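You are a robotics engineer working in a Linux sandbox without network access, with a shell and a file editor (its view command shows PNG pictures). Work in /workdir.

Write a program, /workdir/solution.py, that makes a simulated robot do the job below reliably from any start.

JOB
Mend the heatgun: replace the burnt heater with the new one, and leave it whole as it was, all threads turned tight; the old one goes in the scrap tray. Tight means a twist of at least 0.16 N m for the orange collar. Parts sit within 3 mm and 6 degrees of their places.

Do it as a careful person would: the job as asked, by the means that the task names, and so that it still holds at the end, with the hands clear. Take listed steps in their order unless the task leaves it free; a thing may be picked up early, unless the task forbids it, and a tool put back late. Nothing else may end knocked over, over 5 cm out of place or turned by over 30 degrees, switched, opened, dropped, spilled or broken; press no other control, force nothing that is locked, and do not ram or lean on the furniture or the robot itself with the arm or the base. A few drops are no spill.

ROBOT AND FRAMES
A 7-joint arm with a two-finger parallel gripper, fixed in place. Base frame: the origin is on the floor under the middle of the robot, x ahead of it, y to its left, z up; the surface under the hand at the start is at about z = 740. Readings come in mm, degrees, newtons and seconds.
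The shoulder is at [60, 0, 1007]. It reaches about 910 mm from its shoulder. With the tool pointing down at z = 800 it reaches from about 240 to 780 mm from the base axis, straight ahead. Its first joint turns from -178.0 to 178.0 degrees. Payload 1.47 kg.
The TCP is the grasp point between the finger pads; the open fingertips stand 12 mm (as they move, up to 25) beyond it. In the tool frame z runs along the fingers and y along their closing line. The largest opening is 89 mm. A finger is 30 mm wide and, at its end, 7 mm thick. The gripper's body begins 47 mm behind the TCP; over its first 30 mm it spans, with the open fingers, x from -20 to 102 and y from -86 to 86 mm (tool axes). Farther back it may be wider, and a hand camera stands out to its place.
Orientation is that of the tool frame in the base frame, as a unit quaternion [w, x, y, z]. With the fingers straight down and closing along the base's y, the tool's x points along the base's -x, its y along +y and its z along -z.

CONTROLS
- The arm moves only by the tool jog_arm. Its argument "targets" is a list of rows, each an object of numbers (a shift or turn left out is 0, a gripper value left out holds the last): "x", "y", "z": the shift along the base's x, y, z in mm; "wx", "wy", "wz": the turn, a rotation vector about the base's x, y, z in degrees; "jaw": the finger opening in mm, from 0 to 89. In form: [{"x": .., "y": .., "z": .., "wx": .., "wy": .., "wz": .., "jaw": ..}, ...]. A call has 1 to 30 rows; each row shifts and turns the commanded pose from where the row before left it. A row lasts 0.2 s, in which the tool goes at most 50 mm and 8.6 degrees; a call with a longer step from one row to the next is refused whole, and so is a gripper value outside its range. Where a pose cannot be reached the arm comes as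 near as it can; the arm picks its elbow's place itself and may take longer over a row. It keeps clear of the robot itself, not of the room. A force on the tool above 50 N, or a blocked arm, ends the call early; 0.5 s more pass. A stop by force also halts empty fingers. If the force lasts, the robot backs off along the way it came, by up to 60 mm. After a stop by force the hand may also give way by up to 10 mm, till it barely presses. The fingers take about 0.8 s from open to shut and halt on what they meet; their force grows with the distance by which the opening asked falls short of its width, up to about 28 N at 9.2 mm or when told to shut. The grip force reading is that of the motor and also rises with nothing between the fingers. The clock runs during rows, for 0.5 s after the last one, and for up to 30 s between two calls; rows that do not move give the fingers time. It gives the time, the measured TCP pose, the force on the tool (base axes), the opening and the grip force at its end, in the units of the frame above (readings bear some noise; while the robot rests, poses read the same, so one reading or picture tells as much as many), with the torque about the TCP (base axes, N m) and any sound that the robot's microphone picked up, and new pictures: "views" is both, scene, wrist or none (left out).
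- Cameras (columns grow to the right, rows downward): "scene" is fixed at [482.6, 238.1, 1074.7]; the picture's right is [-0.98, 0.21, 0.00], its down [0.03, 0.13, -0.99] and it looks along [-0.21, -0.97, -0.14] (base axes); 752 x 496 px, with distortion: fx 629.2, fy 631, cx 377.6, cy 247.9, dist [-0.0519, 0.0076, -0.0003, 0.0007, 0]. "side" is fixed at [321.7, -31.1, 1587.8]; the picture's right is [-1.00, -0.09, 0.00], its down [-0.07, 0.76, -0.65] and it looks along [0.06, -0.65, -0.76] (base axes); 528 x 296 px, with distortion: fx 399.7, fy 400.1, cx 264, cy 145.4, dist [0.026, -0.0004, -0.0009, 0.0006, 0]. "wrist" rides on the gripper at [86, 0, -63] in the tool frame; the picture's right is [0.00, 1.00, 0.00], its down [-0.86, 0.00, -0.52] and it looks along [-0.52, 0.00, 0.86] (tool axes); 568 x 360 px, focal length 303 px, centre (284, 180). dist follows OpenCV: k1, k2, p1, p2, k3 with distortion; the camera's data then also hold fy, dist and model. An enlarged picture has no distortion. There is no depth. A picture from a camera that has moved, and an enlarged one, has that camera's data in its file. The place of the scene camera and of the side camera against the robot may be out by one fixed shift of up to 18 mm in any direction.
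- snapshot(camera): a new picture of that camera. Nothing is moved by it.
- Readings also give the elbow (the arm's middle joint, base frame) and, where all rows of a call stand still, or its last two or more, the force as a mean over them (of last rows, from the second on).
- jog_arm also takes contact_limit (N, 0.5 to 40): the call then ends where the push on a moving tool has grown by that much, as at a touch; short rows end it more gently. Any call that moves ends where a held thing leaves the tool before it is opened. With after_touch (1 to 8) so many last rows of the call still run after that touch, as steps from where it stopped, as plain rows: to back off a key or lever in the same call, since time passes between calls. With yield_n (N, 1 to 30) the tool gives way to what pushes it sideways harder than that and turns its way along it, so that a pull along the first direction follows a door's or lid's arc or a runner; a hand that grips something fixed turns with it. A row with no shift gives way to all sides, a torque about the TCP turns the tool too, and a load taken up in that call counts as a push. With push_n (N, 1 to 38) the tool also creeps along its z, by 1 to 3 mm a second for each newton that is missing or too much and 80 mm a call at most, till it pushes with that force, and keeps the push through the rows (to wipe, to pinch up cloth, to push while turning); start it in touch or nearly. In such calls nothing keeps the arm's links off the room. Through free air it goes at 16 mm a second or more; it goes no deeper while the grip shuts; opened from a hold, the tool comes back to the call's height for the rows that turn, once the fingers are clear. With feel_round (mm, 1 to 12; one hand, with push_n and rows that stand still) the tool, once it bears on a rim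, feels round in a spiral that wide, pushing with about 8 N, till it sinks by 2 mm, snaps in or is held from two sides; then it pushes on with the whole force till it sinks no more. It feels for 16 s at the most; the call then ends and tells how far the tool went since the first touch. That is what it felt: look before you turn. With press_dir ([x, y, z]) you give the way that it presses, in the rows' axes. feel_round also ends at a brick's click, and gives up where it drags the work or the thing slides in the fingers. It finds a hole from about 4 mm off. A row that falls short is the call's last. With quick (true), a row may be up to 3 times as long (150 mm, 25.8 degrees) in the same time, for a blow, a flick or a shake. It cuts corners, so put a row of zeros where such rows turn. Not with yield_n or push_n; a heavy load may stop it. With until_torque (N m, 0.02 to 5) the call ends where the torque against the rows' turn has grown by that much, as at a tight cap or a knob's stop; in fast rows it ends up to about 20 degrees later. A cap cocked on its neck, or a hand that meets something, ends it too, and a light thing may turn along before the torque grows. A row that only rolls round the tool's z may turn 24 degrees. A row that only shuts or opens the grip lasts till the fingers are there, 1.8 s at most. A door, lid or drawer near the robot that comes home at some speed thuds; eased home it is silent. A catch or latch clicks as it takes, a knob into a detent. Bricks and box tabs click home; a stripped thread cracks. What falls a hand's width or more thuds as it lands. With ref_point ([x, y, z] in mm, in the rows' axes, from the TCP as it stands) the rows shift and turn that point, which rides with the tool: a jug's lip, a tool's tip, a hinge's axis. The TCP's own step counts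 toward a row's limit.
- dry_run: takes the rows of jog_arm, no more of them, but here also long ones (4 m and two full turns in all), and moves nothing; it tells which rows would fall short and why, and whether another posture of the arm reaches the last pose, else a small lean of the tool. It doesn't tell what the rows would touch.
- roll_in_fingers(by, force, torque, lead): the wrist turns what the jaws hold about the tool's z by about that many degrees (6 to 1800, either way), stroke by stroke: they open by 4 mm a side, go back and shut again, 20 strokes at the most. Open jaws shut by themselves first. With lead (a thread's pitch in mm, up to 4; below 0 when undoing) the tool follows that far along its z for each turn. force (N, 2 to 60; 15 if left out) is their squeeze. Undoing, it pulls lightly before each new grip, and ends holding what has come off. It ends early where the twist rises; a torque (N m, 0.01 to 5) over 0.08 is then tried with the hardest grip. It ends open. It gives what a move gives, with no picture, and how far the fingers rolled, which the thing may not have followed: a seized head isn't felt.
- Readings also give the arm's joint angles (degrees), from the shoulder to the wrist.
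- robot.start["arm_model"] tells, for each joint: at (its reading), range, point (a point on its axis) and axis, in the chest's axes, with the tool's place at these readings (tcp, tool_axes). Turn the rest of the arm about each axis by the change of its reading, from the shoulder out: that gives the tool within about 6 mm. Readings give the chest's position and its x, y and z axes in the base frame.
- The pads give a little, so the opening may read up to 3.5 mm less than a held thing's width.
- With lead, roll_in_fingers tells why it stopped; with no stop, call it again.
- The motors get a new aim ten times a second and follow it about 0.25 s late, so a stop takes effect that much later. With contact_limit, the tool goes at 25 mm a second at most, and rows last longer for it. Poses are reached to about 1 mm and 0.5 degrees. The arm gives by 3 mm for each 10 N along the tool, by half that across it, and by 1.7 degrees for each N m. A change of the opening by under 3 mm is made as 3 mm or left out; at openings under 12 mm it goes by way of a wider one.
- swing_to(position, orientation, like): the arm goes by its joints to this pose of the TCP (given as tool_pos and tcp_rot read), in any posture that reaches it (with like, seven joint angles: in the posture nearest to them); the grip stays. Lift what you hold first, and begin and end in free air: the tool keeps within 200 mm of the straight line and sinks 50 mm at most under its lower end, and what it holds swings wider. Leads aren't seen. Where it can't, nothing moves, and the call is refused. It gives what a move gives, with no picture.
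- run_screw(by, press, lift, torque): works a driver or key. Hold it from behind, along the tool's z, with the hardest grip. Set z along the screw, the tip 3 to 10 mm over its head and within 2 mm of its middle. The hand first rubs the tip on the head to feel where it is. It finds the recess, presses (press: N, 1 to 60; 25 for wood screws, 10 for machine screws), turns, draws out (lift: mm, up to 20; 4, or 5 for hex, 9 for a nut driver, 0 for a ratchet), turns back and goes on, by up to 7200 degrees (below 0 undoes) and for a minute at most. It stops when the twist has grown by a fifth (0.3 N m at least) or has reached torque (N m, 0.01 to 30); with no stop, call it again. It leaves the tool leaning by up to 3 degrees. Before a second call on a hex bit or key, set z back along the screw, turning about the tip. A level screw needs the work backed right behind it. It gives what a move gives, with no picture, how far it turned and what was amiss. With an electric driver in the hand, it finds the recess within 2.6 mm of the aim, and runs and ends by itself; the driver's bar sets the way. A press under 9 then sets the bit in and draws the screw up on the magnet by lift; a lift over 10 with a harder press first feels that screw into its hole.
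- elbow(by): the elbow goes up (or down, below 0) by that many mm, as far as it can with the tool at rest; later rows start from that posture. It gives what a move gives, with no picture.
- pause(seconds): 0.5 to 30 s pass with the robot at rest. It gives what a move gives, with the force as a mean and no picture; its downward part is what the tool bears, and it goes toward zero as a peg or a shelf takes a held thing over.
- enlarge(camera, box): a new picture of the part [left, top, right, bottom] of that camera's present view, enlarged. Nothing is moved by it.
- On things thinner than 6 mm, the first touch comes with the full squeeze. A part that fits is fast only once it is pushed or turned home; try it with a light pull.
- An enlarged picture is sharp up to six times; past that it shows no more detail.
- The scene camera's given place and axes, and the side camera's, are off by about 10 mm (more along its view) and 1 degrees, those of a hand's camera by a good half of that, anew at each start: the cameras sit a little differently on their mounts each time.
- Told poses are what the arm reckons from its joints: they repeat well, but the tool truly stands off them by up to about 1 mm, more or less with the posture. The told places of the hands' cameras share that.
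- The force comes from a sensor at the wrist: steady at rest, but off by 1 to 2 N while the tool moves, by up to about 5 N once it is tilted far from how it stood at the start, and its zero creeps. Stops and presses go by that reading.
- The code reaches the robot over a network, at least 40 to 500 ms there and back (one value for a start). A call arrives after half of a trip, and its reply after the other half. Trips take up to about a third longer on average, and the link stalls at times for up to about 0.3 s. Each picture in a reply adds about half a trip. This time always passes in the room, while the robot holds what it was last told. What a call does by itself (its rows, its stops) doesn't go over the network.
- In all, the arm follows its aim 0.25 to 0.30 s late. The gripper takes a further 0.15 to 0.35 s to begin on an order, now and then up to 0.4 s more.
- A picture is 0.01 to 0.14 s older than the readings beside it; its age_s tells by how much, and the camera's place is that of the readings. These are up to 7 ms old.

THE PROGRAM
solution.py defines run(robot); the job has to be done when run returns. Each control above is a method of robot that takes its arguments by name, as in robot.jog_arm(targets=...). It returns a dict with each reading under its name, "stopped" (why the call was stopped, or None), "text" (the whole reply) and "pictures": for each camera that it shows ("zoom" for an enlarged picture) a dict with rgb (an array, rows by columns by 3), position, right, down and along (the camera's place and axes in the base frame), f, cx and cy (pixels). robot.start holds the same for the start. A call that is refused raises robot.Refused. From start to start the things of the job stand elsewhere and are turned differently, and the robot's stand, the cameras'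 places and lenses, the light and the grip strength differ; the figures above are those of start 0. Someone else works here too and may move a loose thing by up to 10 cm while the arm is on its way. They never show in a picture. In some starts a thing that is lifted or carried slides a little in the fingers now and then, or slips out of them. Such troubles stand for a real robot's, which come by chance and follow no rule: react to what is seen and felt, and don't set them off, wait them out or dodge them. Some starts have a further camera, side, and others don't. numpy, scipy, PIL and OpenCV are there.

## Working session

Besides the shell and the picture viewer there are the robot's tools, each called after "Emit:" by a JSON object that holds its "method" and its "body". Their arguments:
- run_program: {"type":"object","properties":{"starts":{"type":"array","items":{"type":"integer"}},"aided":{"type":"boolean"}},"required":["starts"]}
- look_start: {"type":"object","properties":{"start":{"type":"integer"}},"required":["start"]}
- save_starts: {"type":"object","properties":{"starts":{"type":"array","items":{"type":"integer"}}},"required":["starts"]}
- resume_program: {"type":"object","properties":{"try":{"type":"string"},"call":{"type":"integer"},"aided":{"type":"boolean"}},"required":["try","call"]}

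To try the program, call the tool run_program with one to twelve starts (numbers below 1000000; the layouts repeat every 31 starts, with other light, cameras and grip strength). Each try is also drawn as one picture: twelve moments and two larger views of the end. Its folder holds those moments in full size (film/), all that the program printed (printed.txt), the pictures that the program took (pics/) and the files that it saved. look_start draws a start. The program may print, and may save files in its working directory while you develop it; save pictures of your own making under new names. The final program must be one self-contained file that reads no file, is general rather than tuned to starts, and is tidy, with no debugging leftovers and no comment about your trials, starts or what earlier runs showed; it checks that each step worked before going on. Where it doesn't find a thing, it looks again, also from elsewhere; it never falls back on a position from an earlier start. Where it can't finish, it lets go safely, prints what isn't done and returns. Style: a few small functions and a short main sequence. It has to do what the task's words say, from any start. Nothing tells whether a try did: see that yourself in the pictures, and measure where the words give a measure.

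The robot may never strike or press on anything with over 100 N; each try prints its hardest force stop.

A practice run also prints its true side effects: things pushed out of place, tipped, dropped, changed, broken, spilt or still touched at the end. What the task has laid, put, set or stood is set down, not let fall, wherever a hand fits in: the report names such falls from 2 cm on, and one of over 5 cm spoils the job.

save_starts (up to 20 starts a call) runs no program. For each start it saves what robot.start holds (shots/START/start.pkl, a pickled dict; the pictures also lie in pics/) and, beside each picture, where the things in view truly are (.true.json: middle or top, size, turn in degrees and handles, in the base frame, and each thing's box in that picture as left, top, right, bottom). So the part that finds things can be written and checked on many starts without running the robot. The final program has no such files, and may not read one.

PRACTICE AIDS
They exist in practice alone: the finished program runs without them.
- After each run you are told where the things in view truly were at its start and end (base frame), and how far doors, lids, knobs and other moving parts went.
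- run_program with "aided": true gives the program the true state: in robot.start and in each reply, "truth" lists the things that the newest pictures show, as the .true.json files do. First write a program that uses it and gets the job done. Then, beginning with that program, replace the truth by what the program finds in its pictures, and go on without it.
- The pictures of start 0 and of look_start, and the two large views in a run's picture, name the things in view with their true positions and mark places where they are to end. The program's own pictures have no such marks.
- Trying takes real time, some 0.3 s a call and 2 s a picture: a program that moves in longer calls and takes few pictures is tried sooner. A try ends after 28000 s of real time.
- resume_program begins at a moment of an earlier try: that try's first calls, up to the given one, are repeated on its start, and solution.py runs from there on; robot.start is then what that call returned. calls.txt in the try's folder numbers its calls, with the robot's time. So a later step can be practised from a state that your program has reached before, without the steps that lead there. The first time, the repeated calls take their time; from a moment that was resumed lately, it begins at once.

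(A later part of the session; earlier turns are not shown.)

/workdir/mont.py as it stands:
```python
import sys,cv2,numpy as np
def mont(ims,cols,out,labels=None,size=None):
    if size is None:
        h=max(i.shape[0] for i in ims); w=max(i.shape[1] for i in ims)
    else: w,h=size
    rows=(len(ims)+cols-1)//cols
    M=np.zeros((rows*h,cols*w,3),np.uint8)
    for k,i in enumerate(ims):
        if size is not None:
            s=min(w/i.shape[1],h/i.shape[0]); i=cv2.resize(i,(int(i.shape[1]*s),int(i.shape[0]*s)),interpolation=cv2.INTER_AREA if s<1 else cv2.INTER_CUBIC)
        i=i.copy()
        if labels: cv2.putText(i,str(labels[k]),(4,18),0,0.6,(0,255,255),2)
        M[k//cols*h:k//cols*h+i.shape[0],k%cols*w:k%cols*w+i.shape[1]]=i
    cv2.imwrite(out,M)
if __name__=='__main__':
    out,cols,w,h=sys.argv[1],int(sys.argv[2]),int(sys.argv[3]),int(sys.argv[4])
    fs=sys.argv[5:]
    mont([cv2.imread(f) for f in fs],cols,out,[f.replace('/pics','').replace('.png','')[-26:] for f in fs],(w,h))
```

View /workdir/v/a.png

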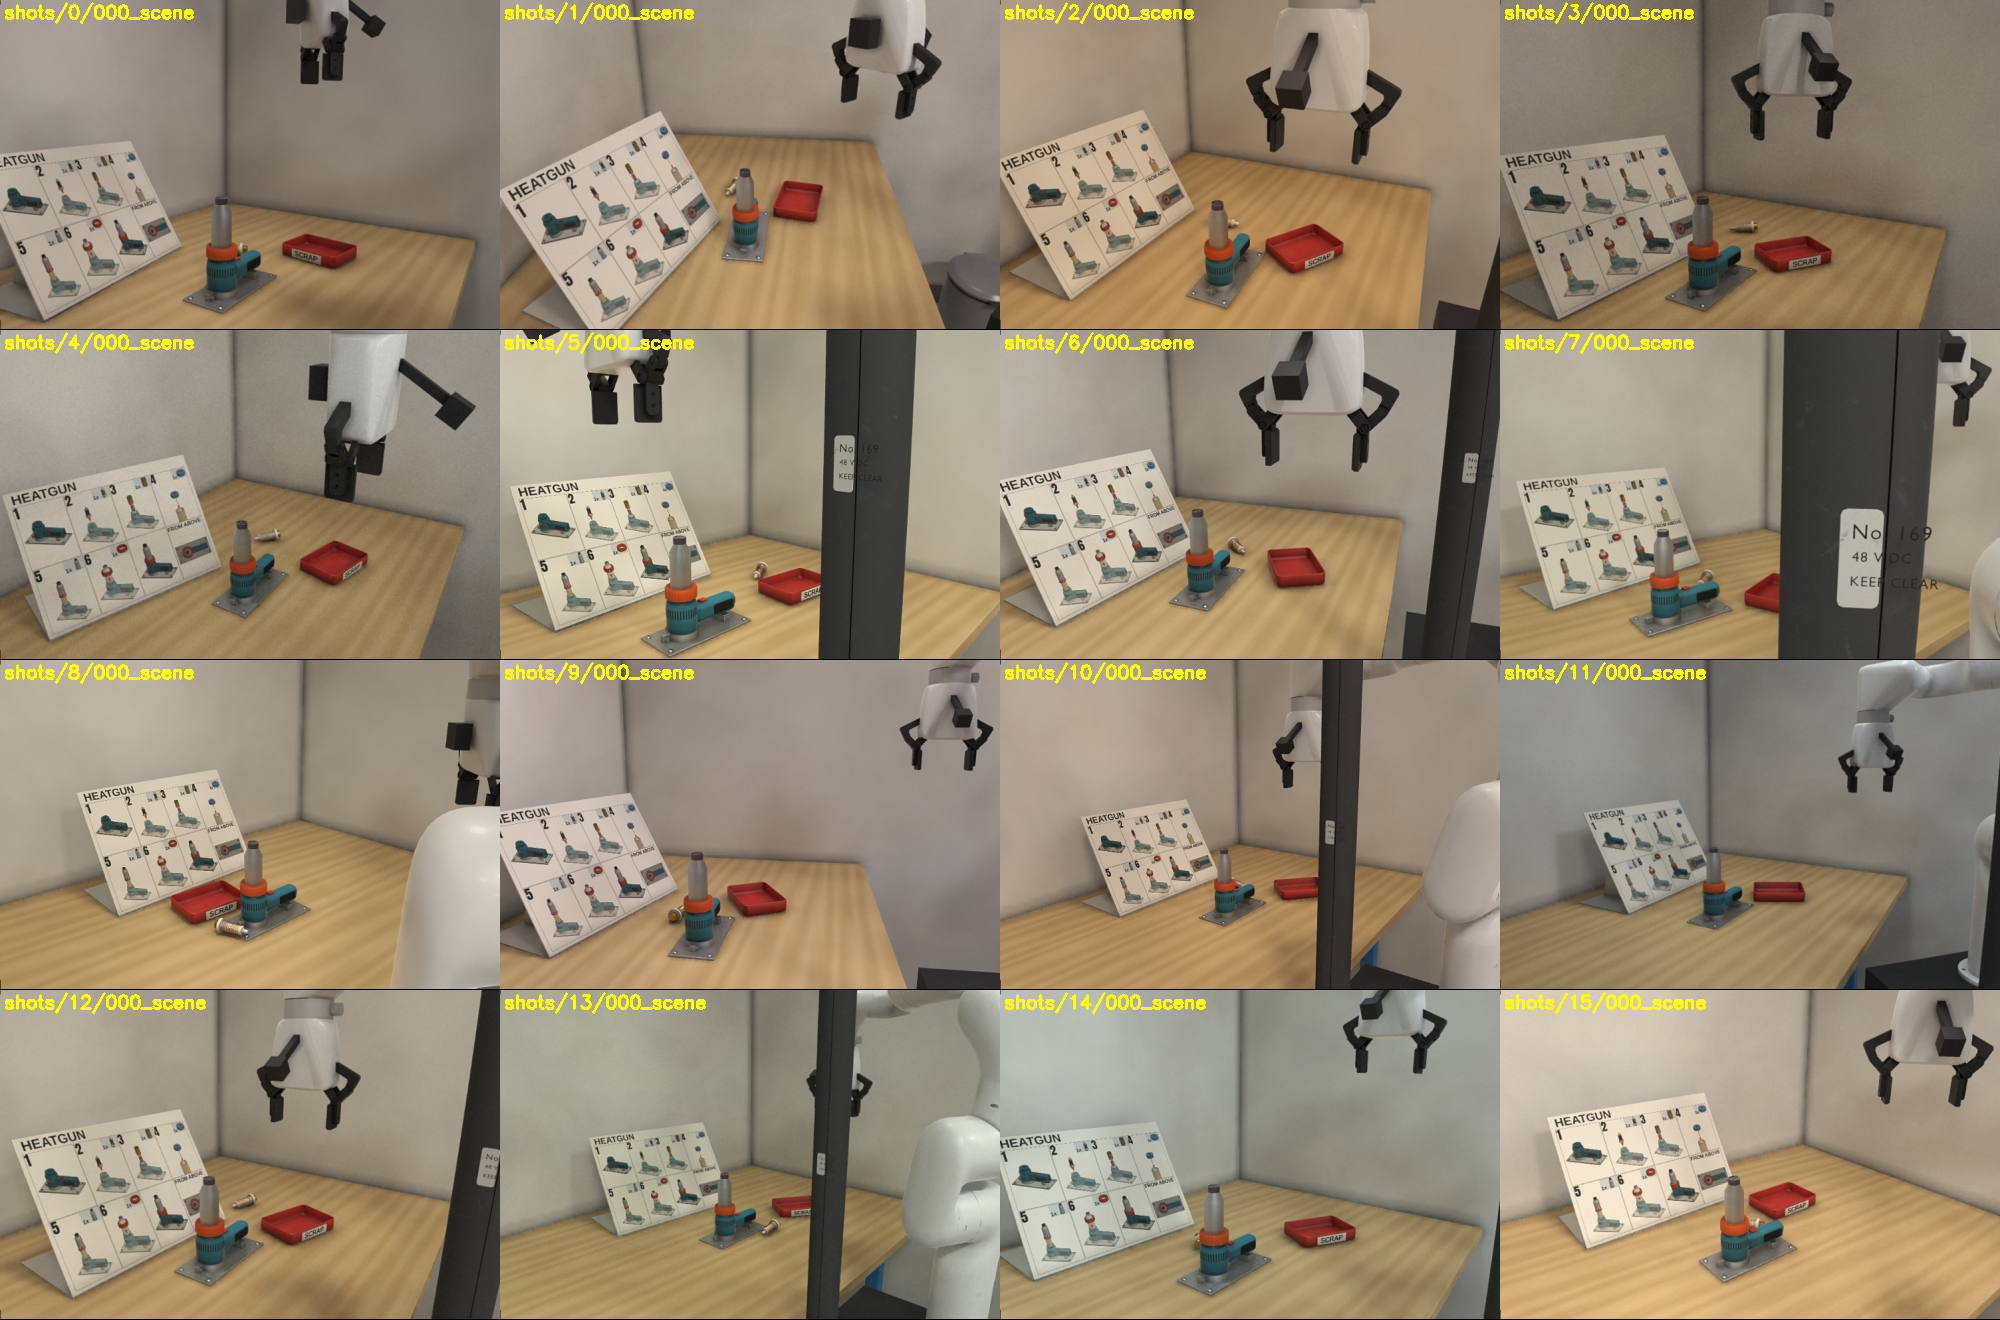

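View /workdir/v/b.png

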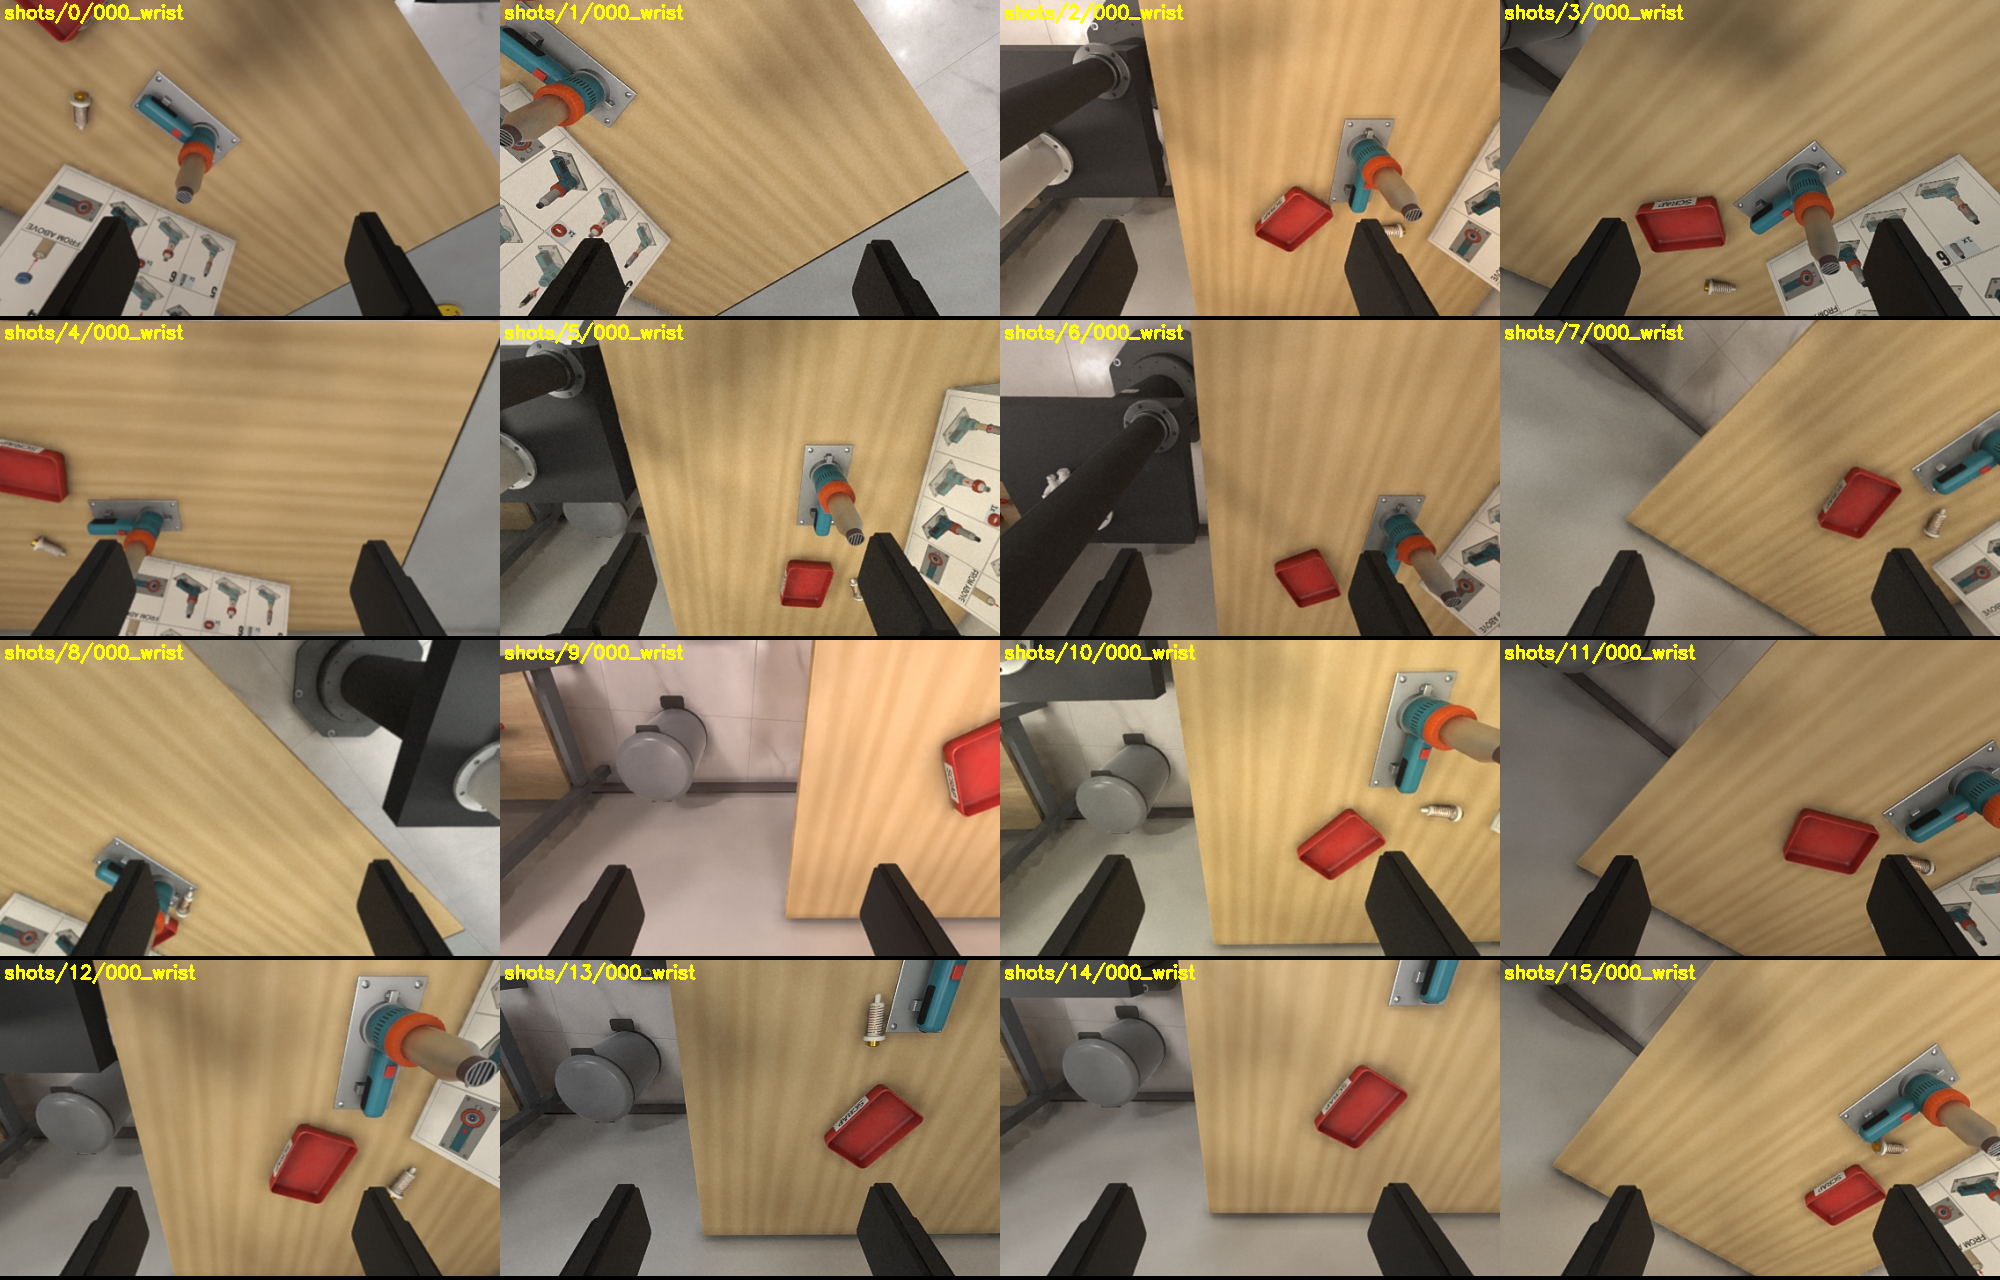

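```bash
cd /workdir; cat > solution.py <<'E'
import numpy as np
def run(robot):
    print(robot.start.get('truth'))
    for box in ([0,180,320,480],[0,230,125,330],[80,220,205,320],[140,205,265,305],[200,205,325,305],[30,340,155,440],[110,320,235,420],[190,290,315,390],[200,290,400,490]):
        r=robot.enlarge(camera='scene',box=box)
        print(r['text'], {k:(v.shape if k=='rgb' else v) for k,v in r['pictures']['zoom'].items()})
E
```

```text
(no output)
```

Emit:
{"method": "run_program", "body": {"starts": [5], "aided": true}}

```text
start 5: the program ran to its end; ended at 1 s after 9 calls; force stops 0; side effects: none; picture: runs/003_start5/film.png
truly, at the start (base frame, mm): steel barrel middle [90.0, 628.0, 878.0], turned 0.0 degrees; heater middle [431.0, 753.0, 753.0], turned -154.0 degrees; orange collar middle [90.0, 628.0, 829.0], turned 0.0 degrees; gun scrap top [412.0, 619.0, 744.0], turned -5.0 degrees
truly, at the end (base frame, mm): steel barrel middle [90.0, 628.0, 878.0], turned 0.0 degrees; heater middle [431.0, 753.0, 753.0], turned -154.0 degrees; orange collar middle [90.0, 628.0, 829.0], turned 0.0 degrees; gun scrap top [412.0, 619.0, 744.0], turned -5.0 degrees
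.7, 'cx': 628.7, 'cy': 111.7, 'age_s': 0.066, 'rgb': (497, 752, 3)}
4.88 times; it has an f, cx and cy of its own {'position': array([-326.7,   50.9, 1089.6]), 'right': array([ 0.705 , -0.7092,  0.    ]), 'down': array([-0.1071, -0.1065, -0.9885]), 'along': array([ 0.7011,  0.6969, -0.151 ]), 'f': 3073.2, 'cx': 1895.1, 'cy': 88.6, 'age_s': 0.079, 'rgb': (497, 752, 3)}
4.92 times; it has an f, cx and cy of its own {'position': array([-326.7,   50.9, 1089.6]), 'right': array([ 0.705 , -0.7092,  0.    ]), 'down': array([-0.1071, -0.1065, -0.9885]), 'along': array([ 0.7011,  0.6969, -0.151 ]), 'f': 3095.6, 'cx': 1544.4, 'cy': 138.2, 'age_s': 0.102, 'rgb': (497, 752, 3)}
4.94 times; it has an f, cx and cy of its own {'position': array([-326.7,   50.9, 1089.6]), 'right': array([ 0.705 , -0.7092,  0.    ]), 'down': array([-0.1071, -0.1065, -0.9885]), 'along': array([ 0.7011,  0.6969, -0.151 ]), 'f': 3110.8, 'cx': 1247.5, 'cy': 212.9, 'age_s': 0.116, 'rgb': (497, 752, 3)}
4.96 times; it has an f, cx and cy of its own {'position': array([-326.7,   50.9, 1089.6]), 'right': array([ 0.705 , -0.7092,  0.    ]), 'down': array([-0.1071, -0.1065, -0.9885]), 'along': array([ 0.7011,  0.6969, -0.151 ]), 'f': 3121.0, 'cx': 949.2, 'cy': 213.2, 'age_s': 0.062, 'rgb': (497, 752, 3)}
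4.82 times; it has an f, cx and cy of its own {'position': array([-326.7,   50.9, 1089.6]), 'right': array([ 0.705 , -0.7092,  0.    ]), 'down': array([-0.1071, -0.1065, -0.9885]), 'along': array([ 0.7011,  0.6969, -0.151 ]), 'f': 3031.5, 'cx': 1772.7, 'cy': -446.5, 'age_s': 0.076, 'rgb': (497, 752, 3)}
4.88 times; it has an f, cx and cy of its own {'position': array([-326.7,   50.9, 1089.6]), 'right': array([ 0.705 , -0.7092,  0.    ]), 'down': array([-0.1071, -0.1065, -0.9885]), 'along': array([ 0.7011,  0.6969, -0.151 ]), 'f': 3068.1, 'cx': 1387.1, 'cy': -352.0, 'age_s': 0.089, 'rgb': (497, 752, 3)}
4.93 times; it has an f, cx and cy of its own {'position': array([-326.7,   50.9, 1089.6]), 'right': array([ 0.705 , -0.7092,  0.    ]), 'down': array([-0.1071, -0.1065, -0.9885]), 'along': array([ 0.7011,  0.6969, -0.151 ]), 'f': 3103.2, 'cx': 996.9, 'cy': -207.3, 'age_s': 0.103, 'rgb': (497, 752, 3)}
2.46 times; it has an f, cx and cy of its own {'position': array([-326.7,   50.9, 1089.6]), 'right': array([ 0.705 , -0.7092,  0.    ]), 'down': array([-0.1071, -0.1065, -0.9885]), 'along': array([ 0.7011,  0.6969, -0.151 ]), 'f': 1544.7, 'cx': 569.2, 'cy': -103.3, 'age_s': 0.049, 'rgb': (497, 752, 3)}
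```

```bash
cd /workdir; ls -R runs/003_start5 | head -50; cat runs/003_start5/calls.txt; head -c 1500 runs/003_start5/printed.txt; python3 mont.py v/a.png 3 752 497 runs/003_start5/pics/00[1-9]*zoom.png
```

```text
runs/003_start5:
calls.txt
film
film.png
pics
printed.txt
solution.py

runs/003_start5/film:
00_0s.png
01_0s.png
02_0s.png
03_0s.png
04_0s.png
05_0s.png
06_1s.png
07_1s.png
08_1s.png
09_1s.png
10_1s.png
11_1s.png

runs/003_start5/pics:
000_scene.json
000_scene.png
000_side.json
000_side.png
000_wrist.json
000_wrist.png
001_zoom.json
001_zoom.png
002_zoom.json
002_zoom.png
003_zoom.json
003_zoom.png
004_zoom.json
004_zoom.png
005_zoom.json
005_zoom.png
006_zoom.json
006_zoom.png
007_zoom.json
007_zoom.png
008_zoom.json
008_zoom.png
009_zoom.json
009_zoom.png
1 0.1 s enlarge
2 0.1 s enlarge
3 0.2 s enlarge
4 0.3 s enlarge
5 0.4 s enlarge
6 0.5 s enlarge
7 0.5 s enlarge
8 0.6 s enlarge
9 0.7 s enlarge
[{'name': 'steel barrel', 'centre': [90.0, 628.0, 878.0], 'size': [44.0, 44.0, 100.0], 'yaw': 0.0, 'tilt': 0, 'foot_top_z': [828.0, 928.0]}, {'name': 'heater', 'centre': [431.0, 753.0, 753.0], 'size': [31.0, 31.0, 75.0], 'yaw': -154.0, 'tilt': 96, 'foot_top_z': [734.0, 772.0]}, {'name': 'orange collar', 'centre': [90.0, 628.0, 829.0], 'size': [58.0, 58.0, 19.0], 'yaw': 0.0, 'tilt': 0, 'foot_top_z': [819.0, 838.0]}, {'name': 'gun scrap', 'top': [412.0, 619.0, 744.0], 'size': [144.0, 104.0], 'yaw': -5.0}]
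1.62 times; it has an f, cx and cy of its own {'position': array([-326.7,   50.9, 1089.6]), 'right': array([ 0.705 , -0.7092,  0.    ]), 'down': array([-0.1071, -0.1065, -0.9885]), 'along': array([ 0.7011,  0.6969, -0.151 ]), 'f': 1019.7, 'cx': 628.7, 'cy': 111.7, 'age_s': 0.066, 'rgb': (497, 752, 3)}
4.88 times; it has an f, cx and cy of its own {'position': array([-326.7,   50.9, 1089.6]), 'right': array([ 0.705 , -0.7092,  0.    ]), 'down': array([-0.1071, -0.1065, -0.9885]), 'along': array([ 0.7011,  0.6969, -0.151 ]), 'f': 3073.2, 'cx': 1895.1, 'cy': 88.6, 'age_s': 0.079, 'rgb': (497, 752, 3)}
4.92 times; it has an f, cx and cy of its own {'position': array([-326.7,   50.9, 1089.6]), 'right': array([ 0.705 , -0.7092,  0.    ]), 'down': array([-0.1071, -0.1065, -0.9885]), 'along': array([ 0.7011,  0.6969, -0.151 ]), 'f': 3095.6, 'cx': 1544.4, 'cy': 138.2, 'age_s': 0.102, 'rgb': (497, 752, 3)}
4.94 times; it has an f, cx and cy of its own {'position': array([-326.7,   50.9,
```

View /workdir/v/a.png

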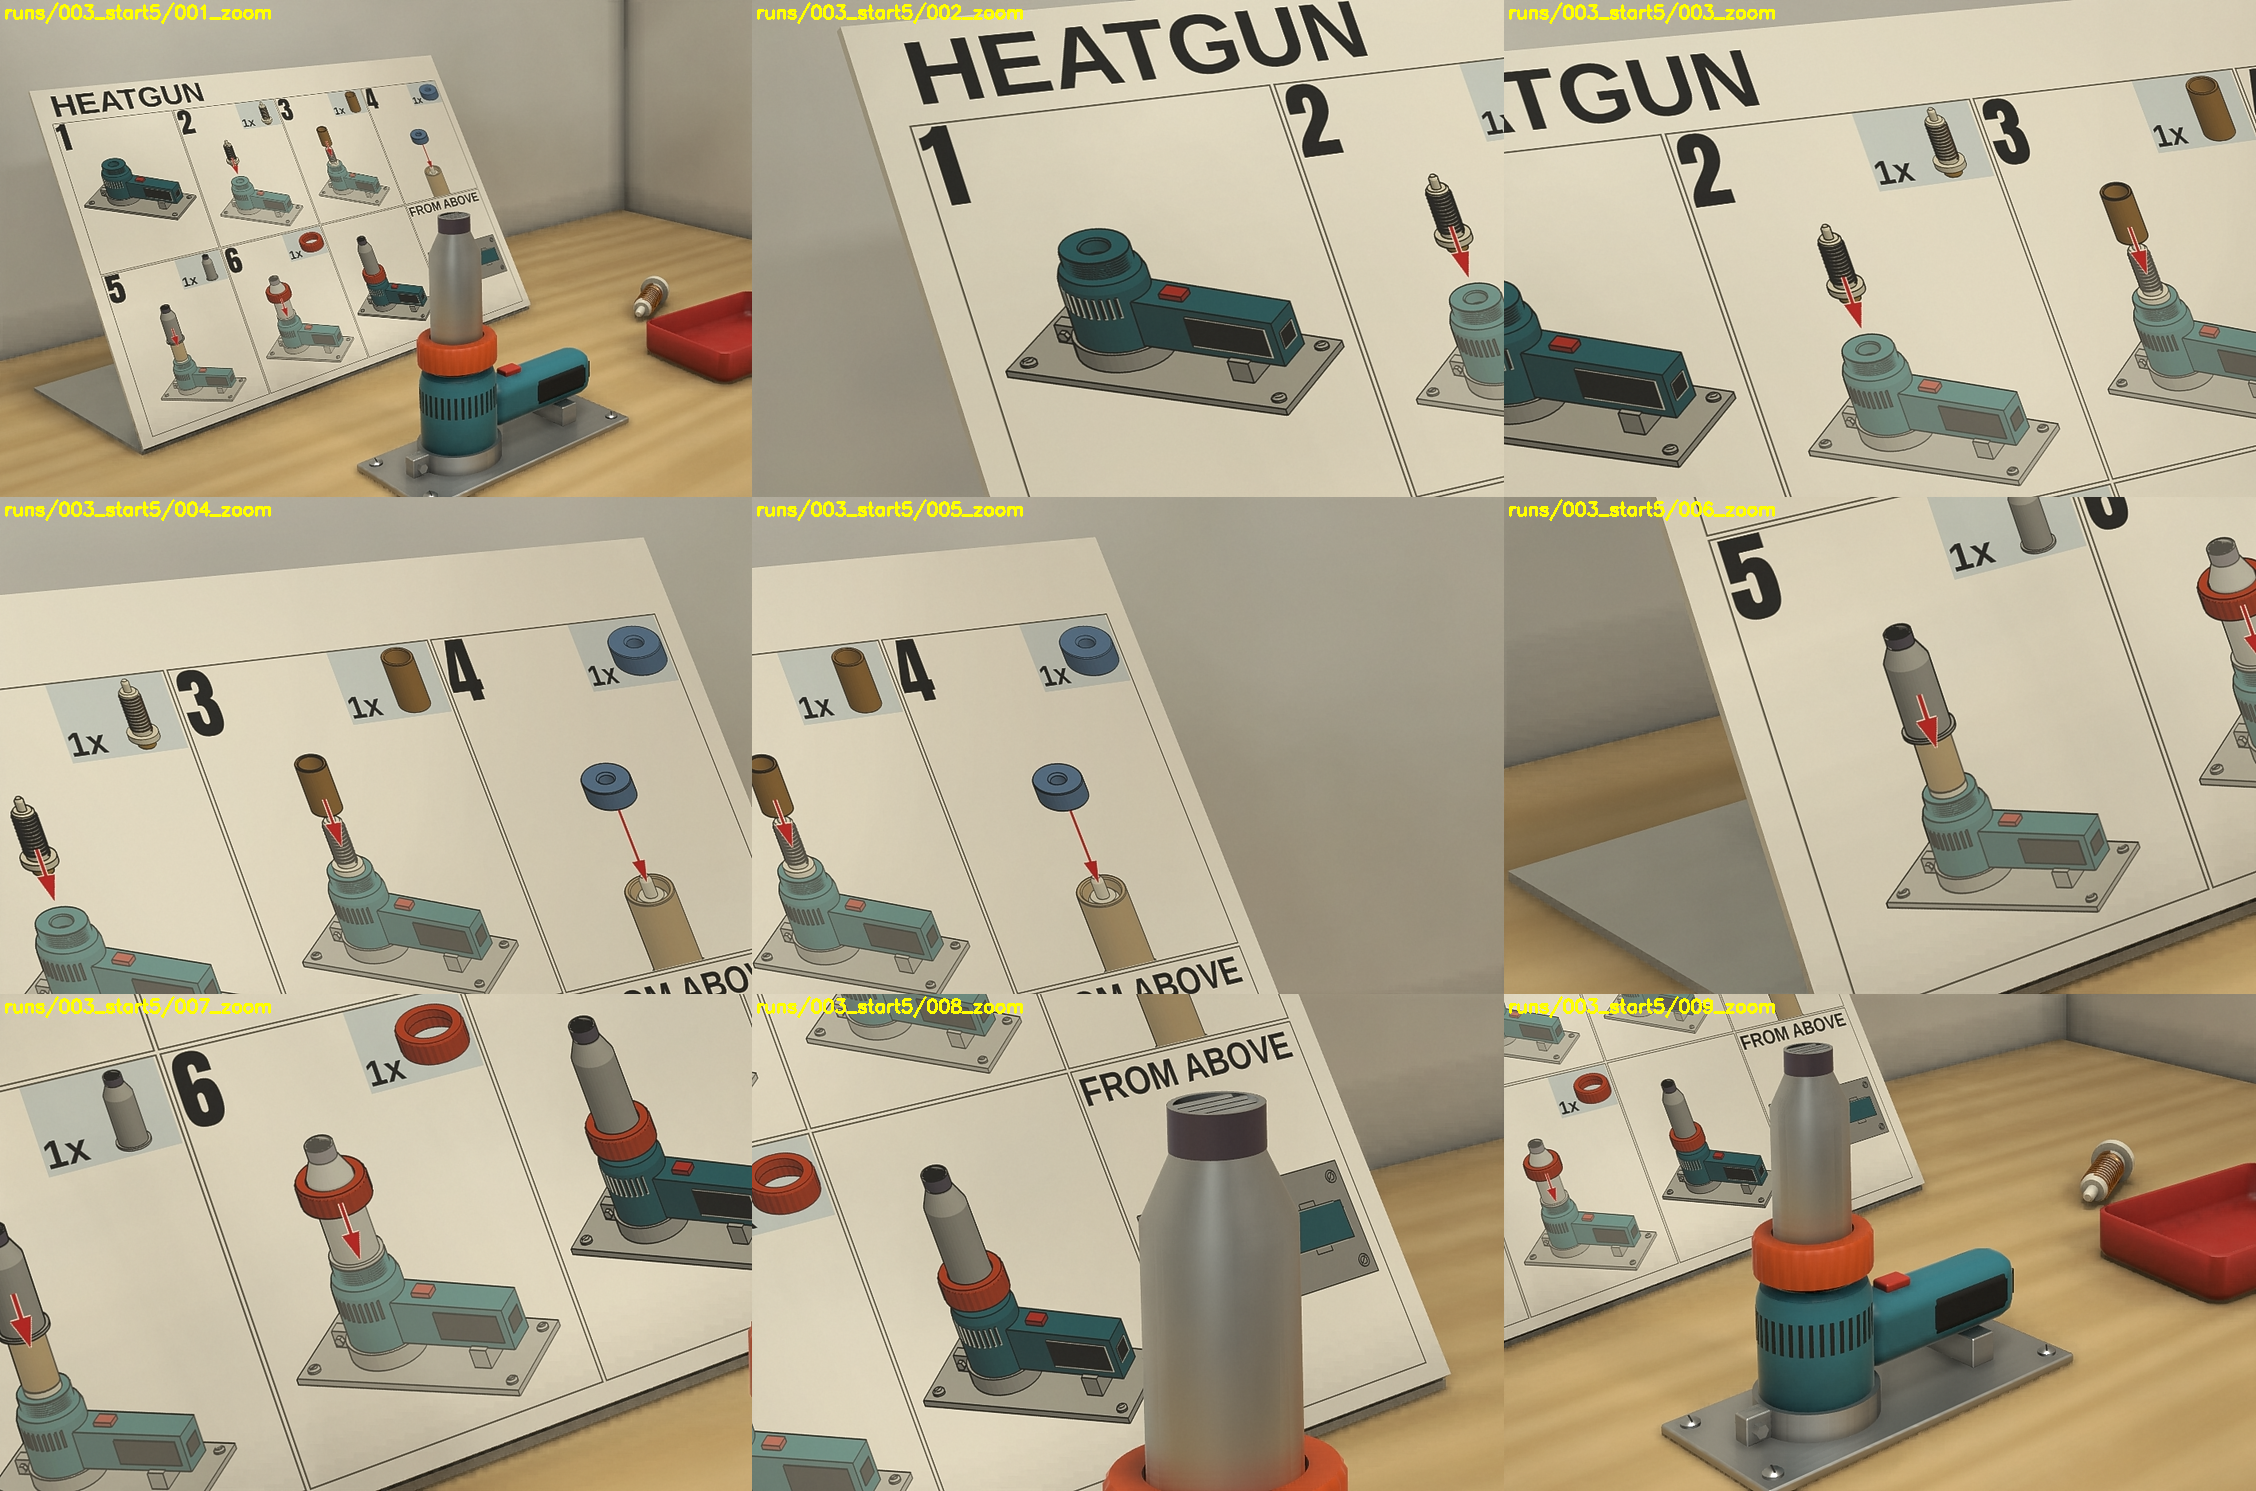

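View /workdir/runs/003_start5/film.png

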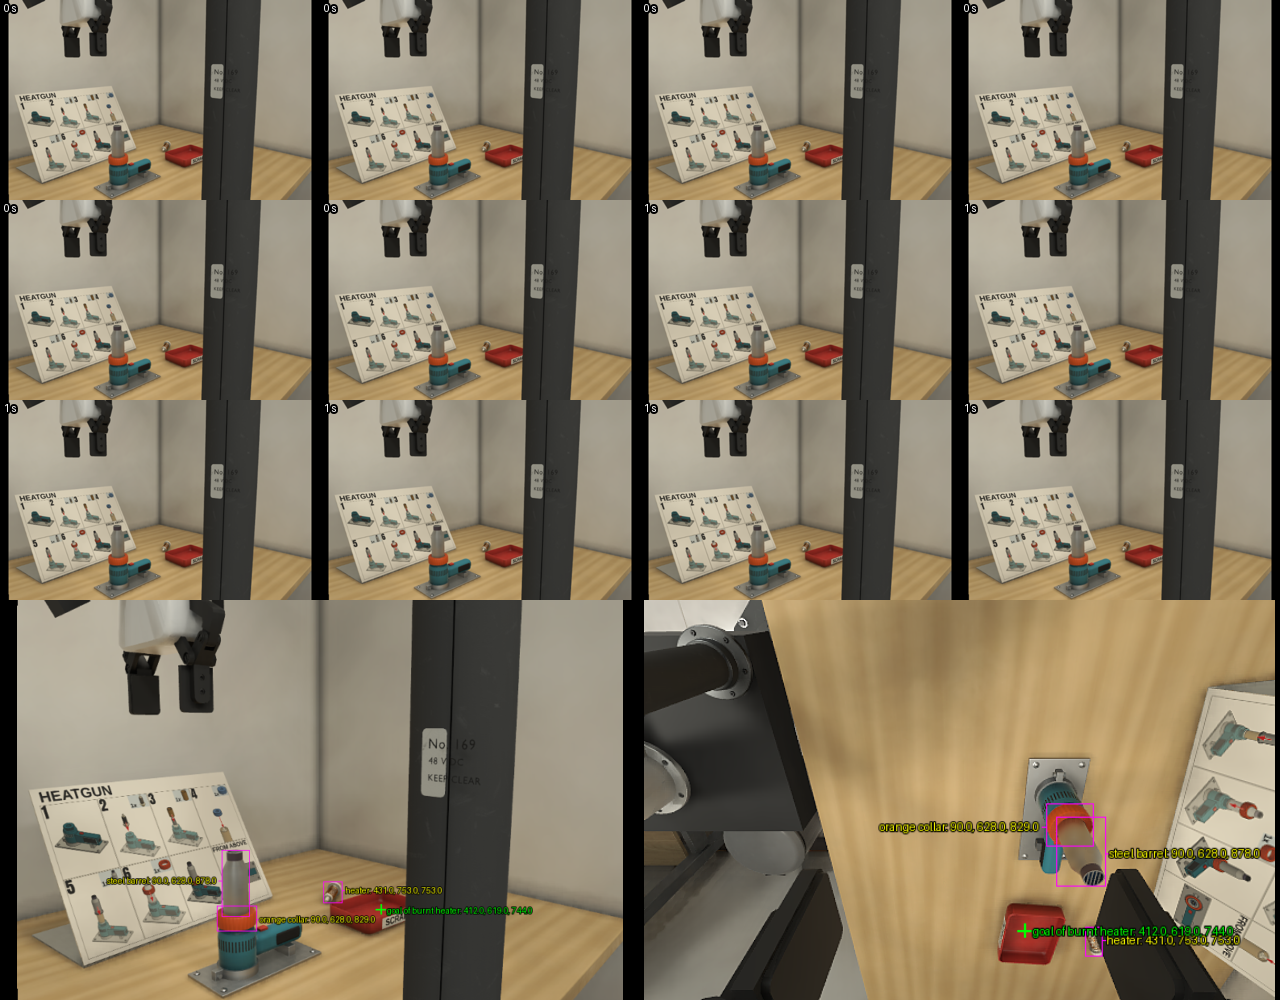

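```bash
cd /workdir; python3 mont.py v/b.png 5 400 225 $(for i in $(seq 0 30); do echo shots/$i/pics/000_side.png; done)
```

```text
(no output)
```

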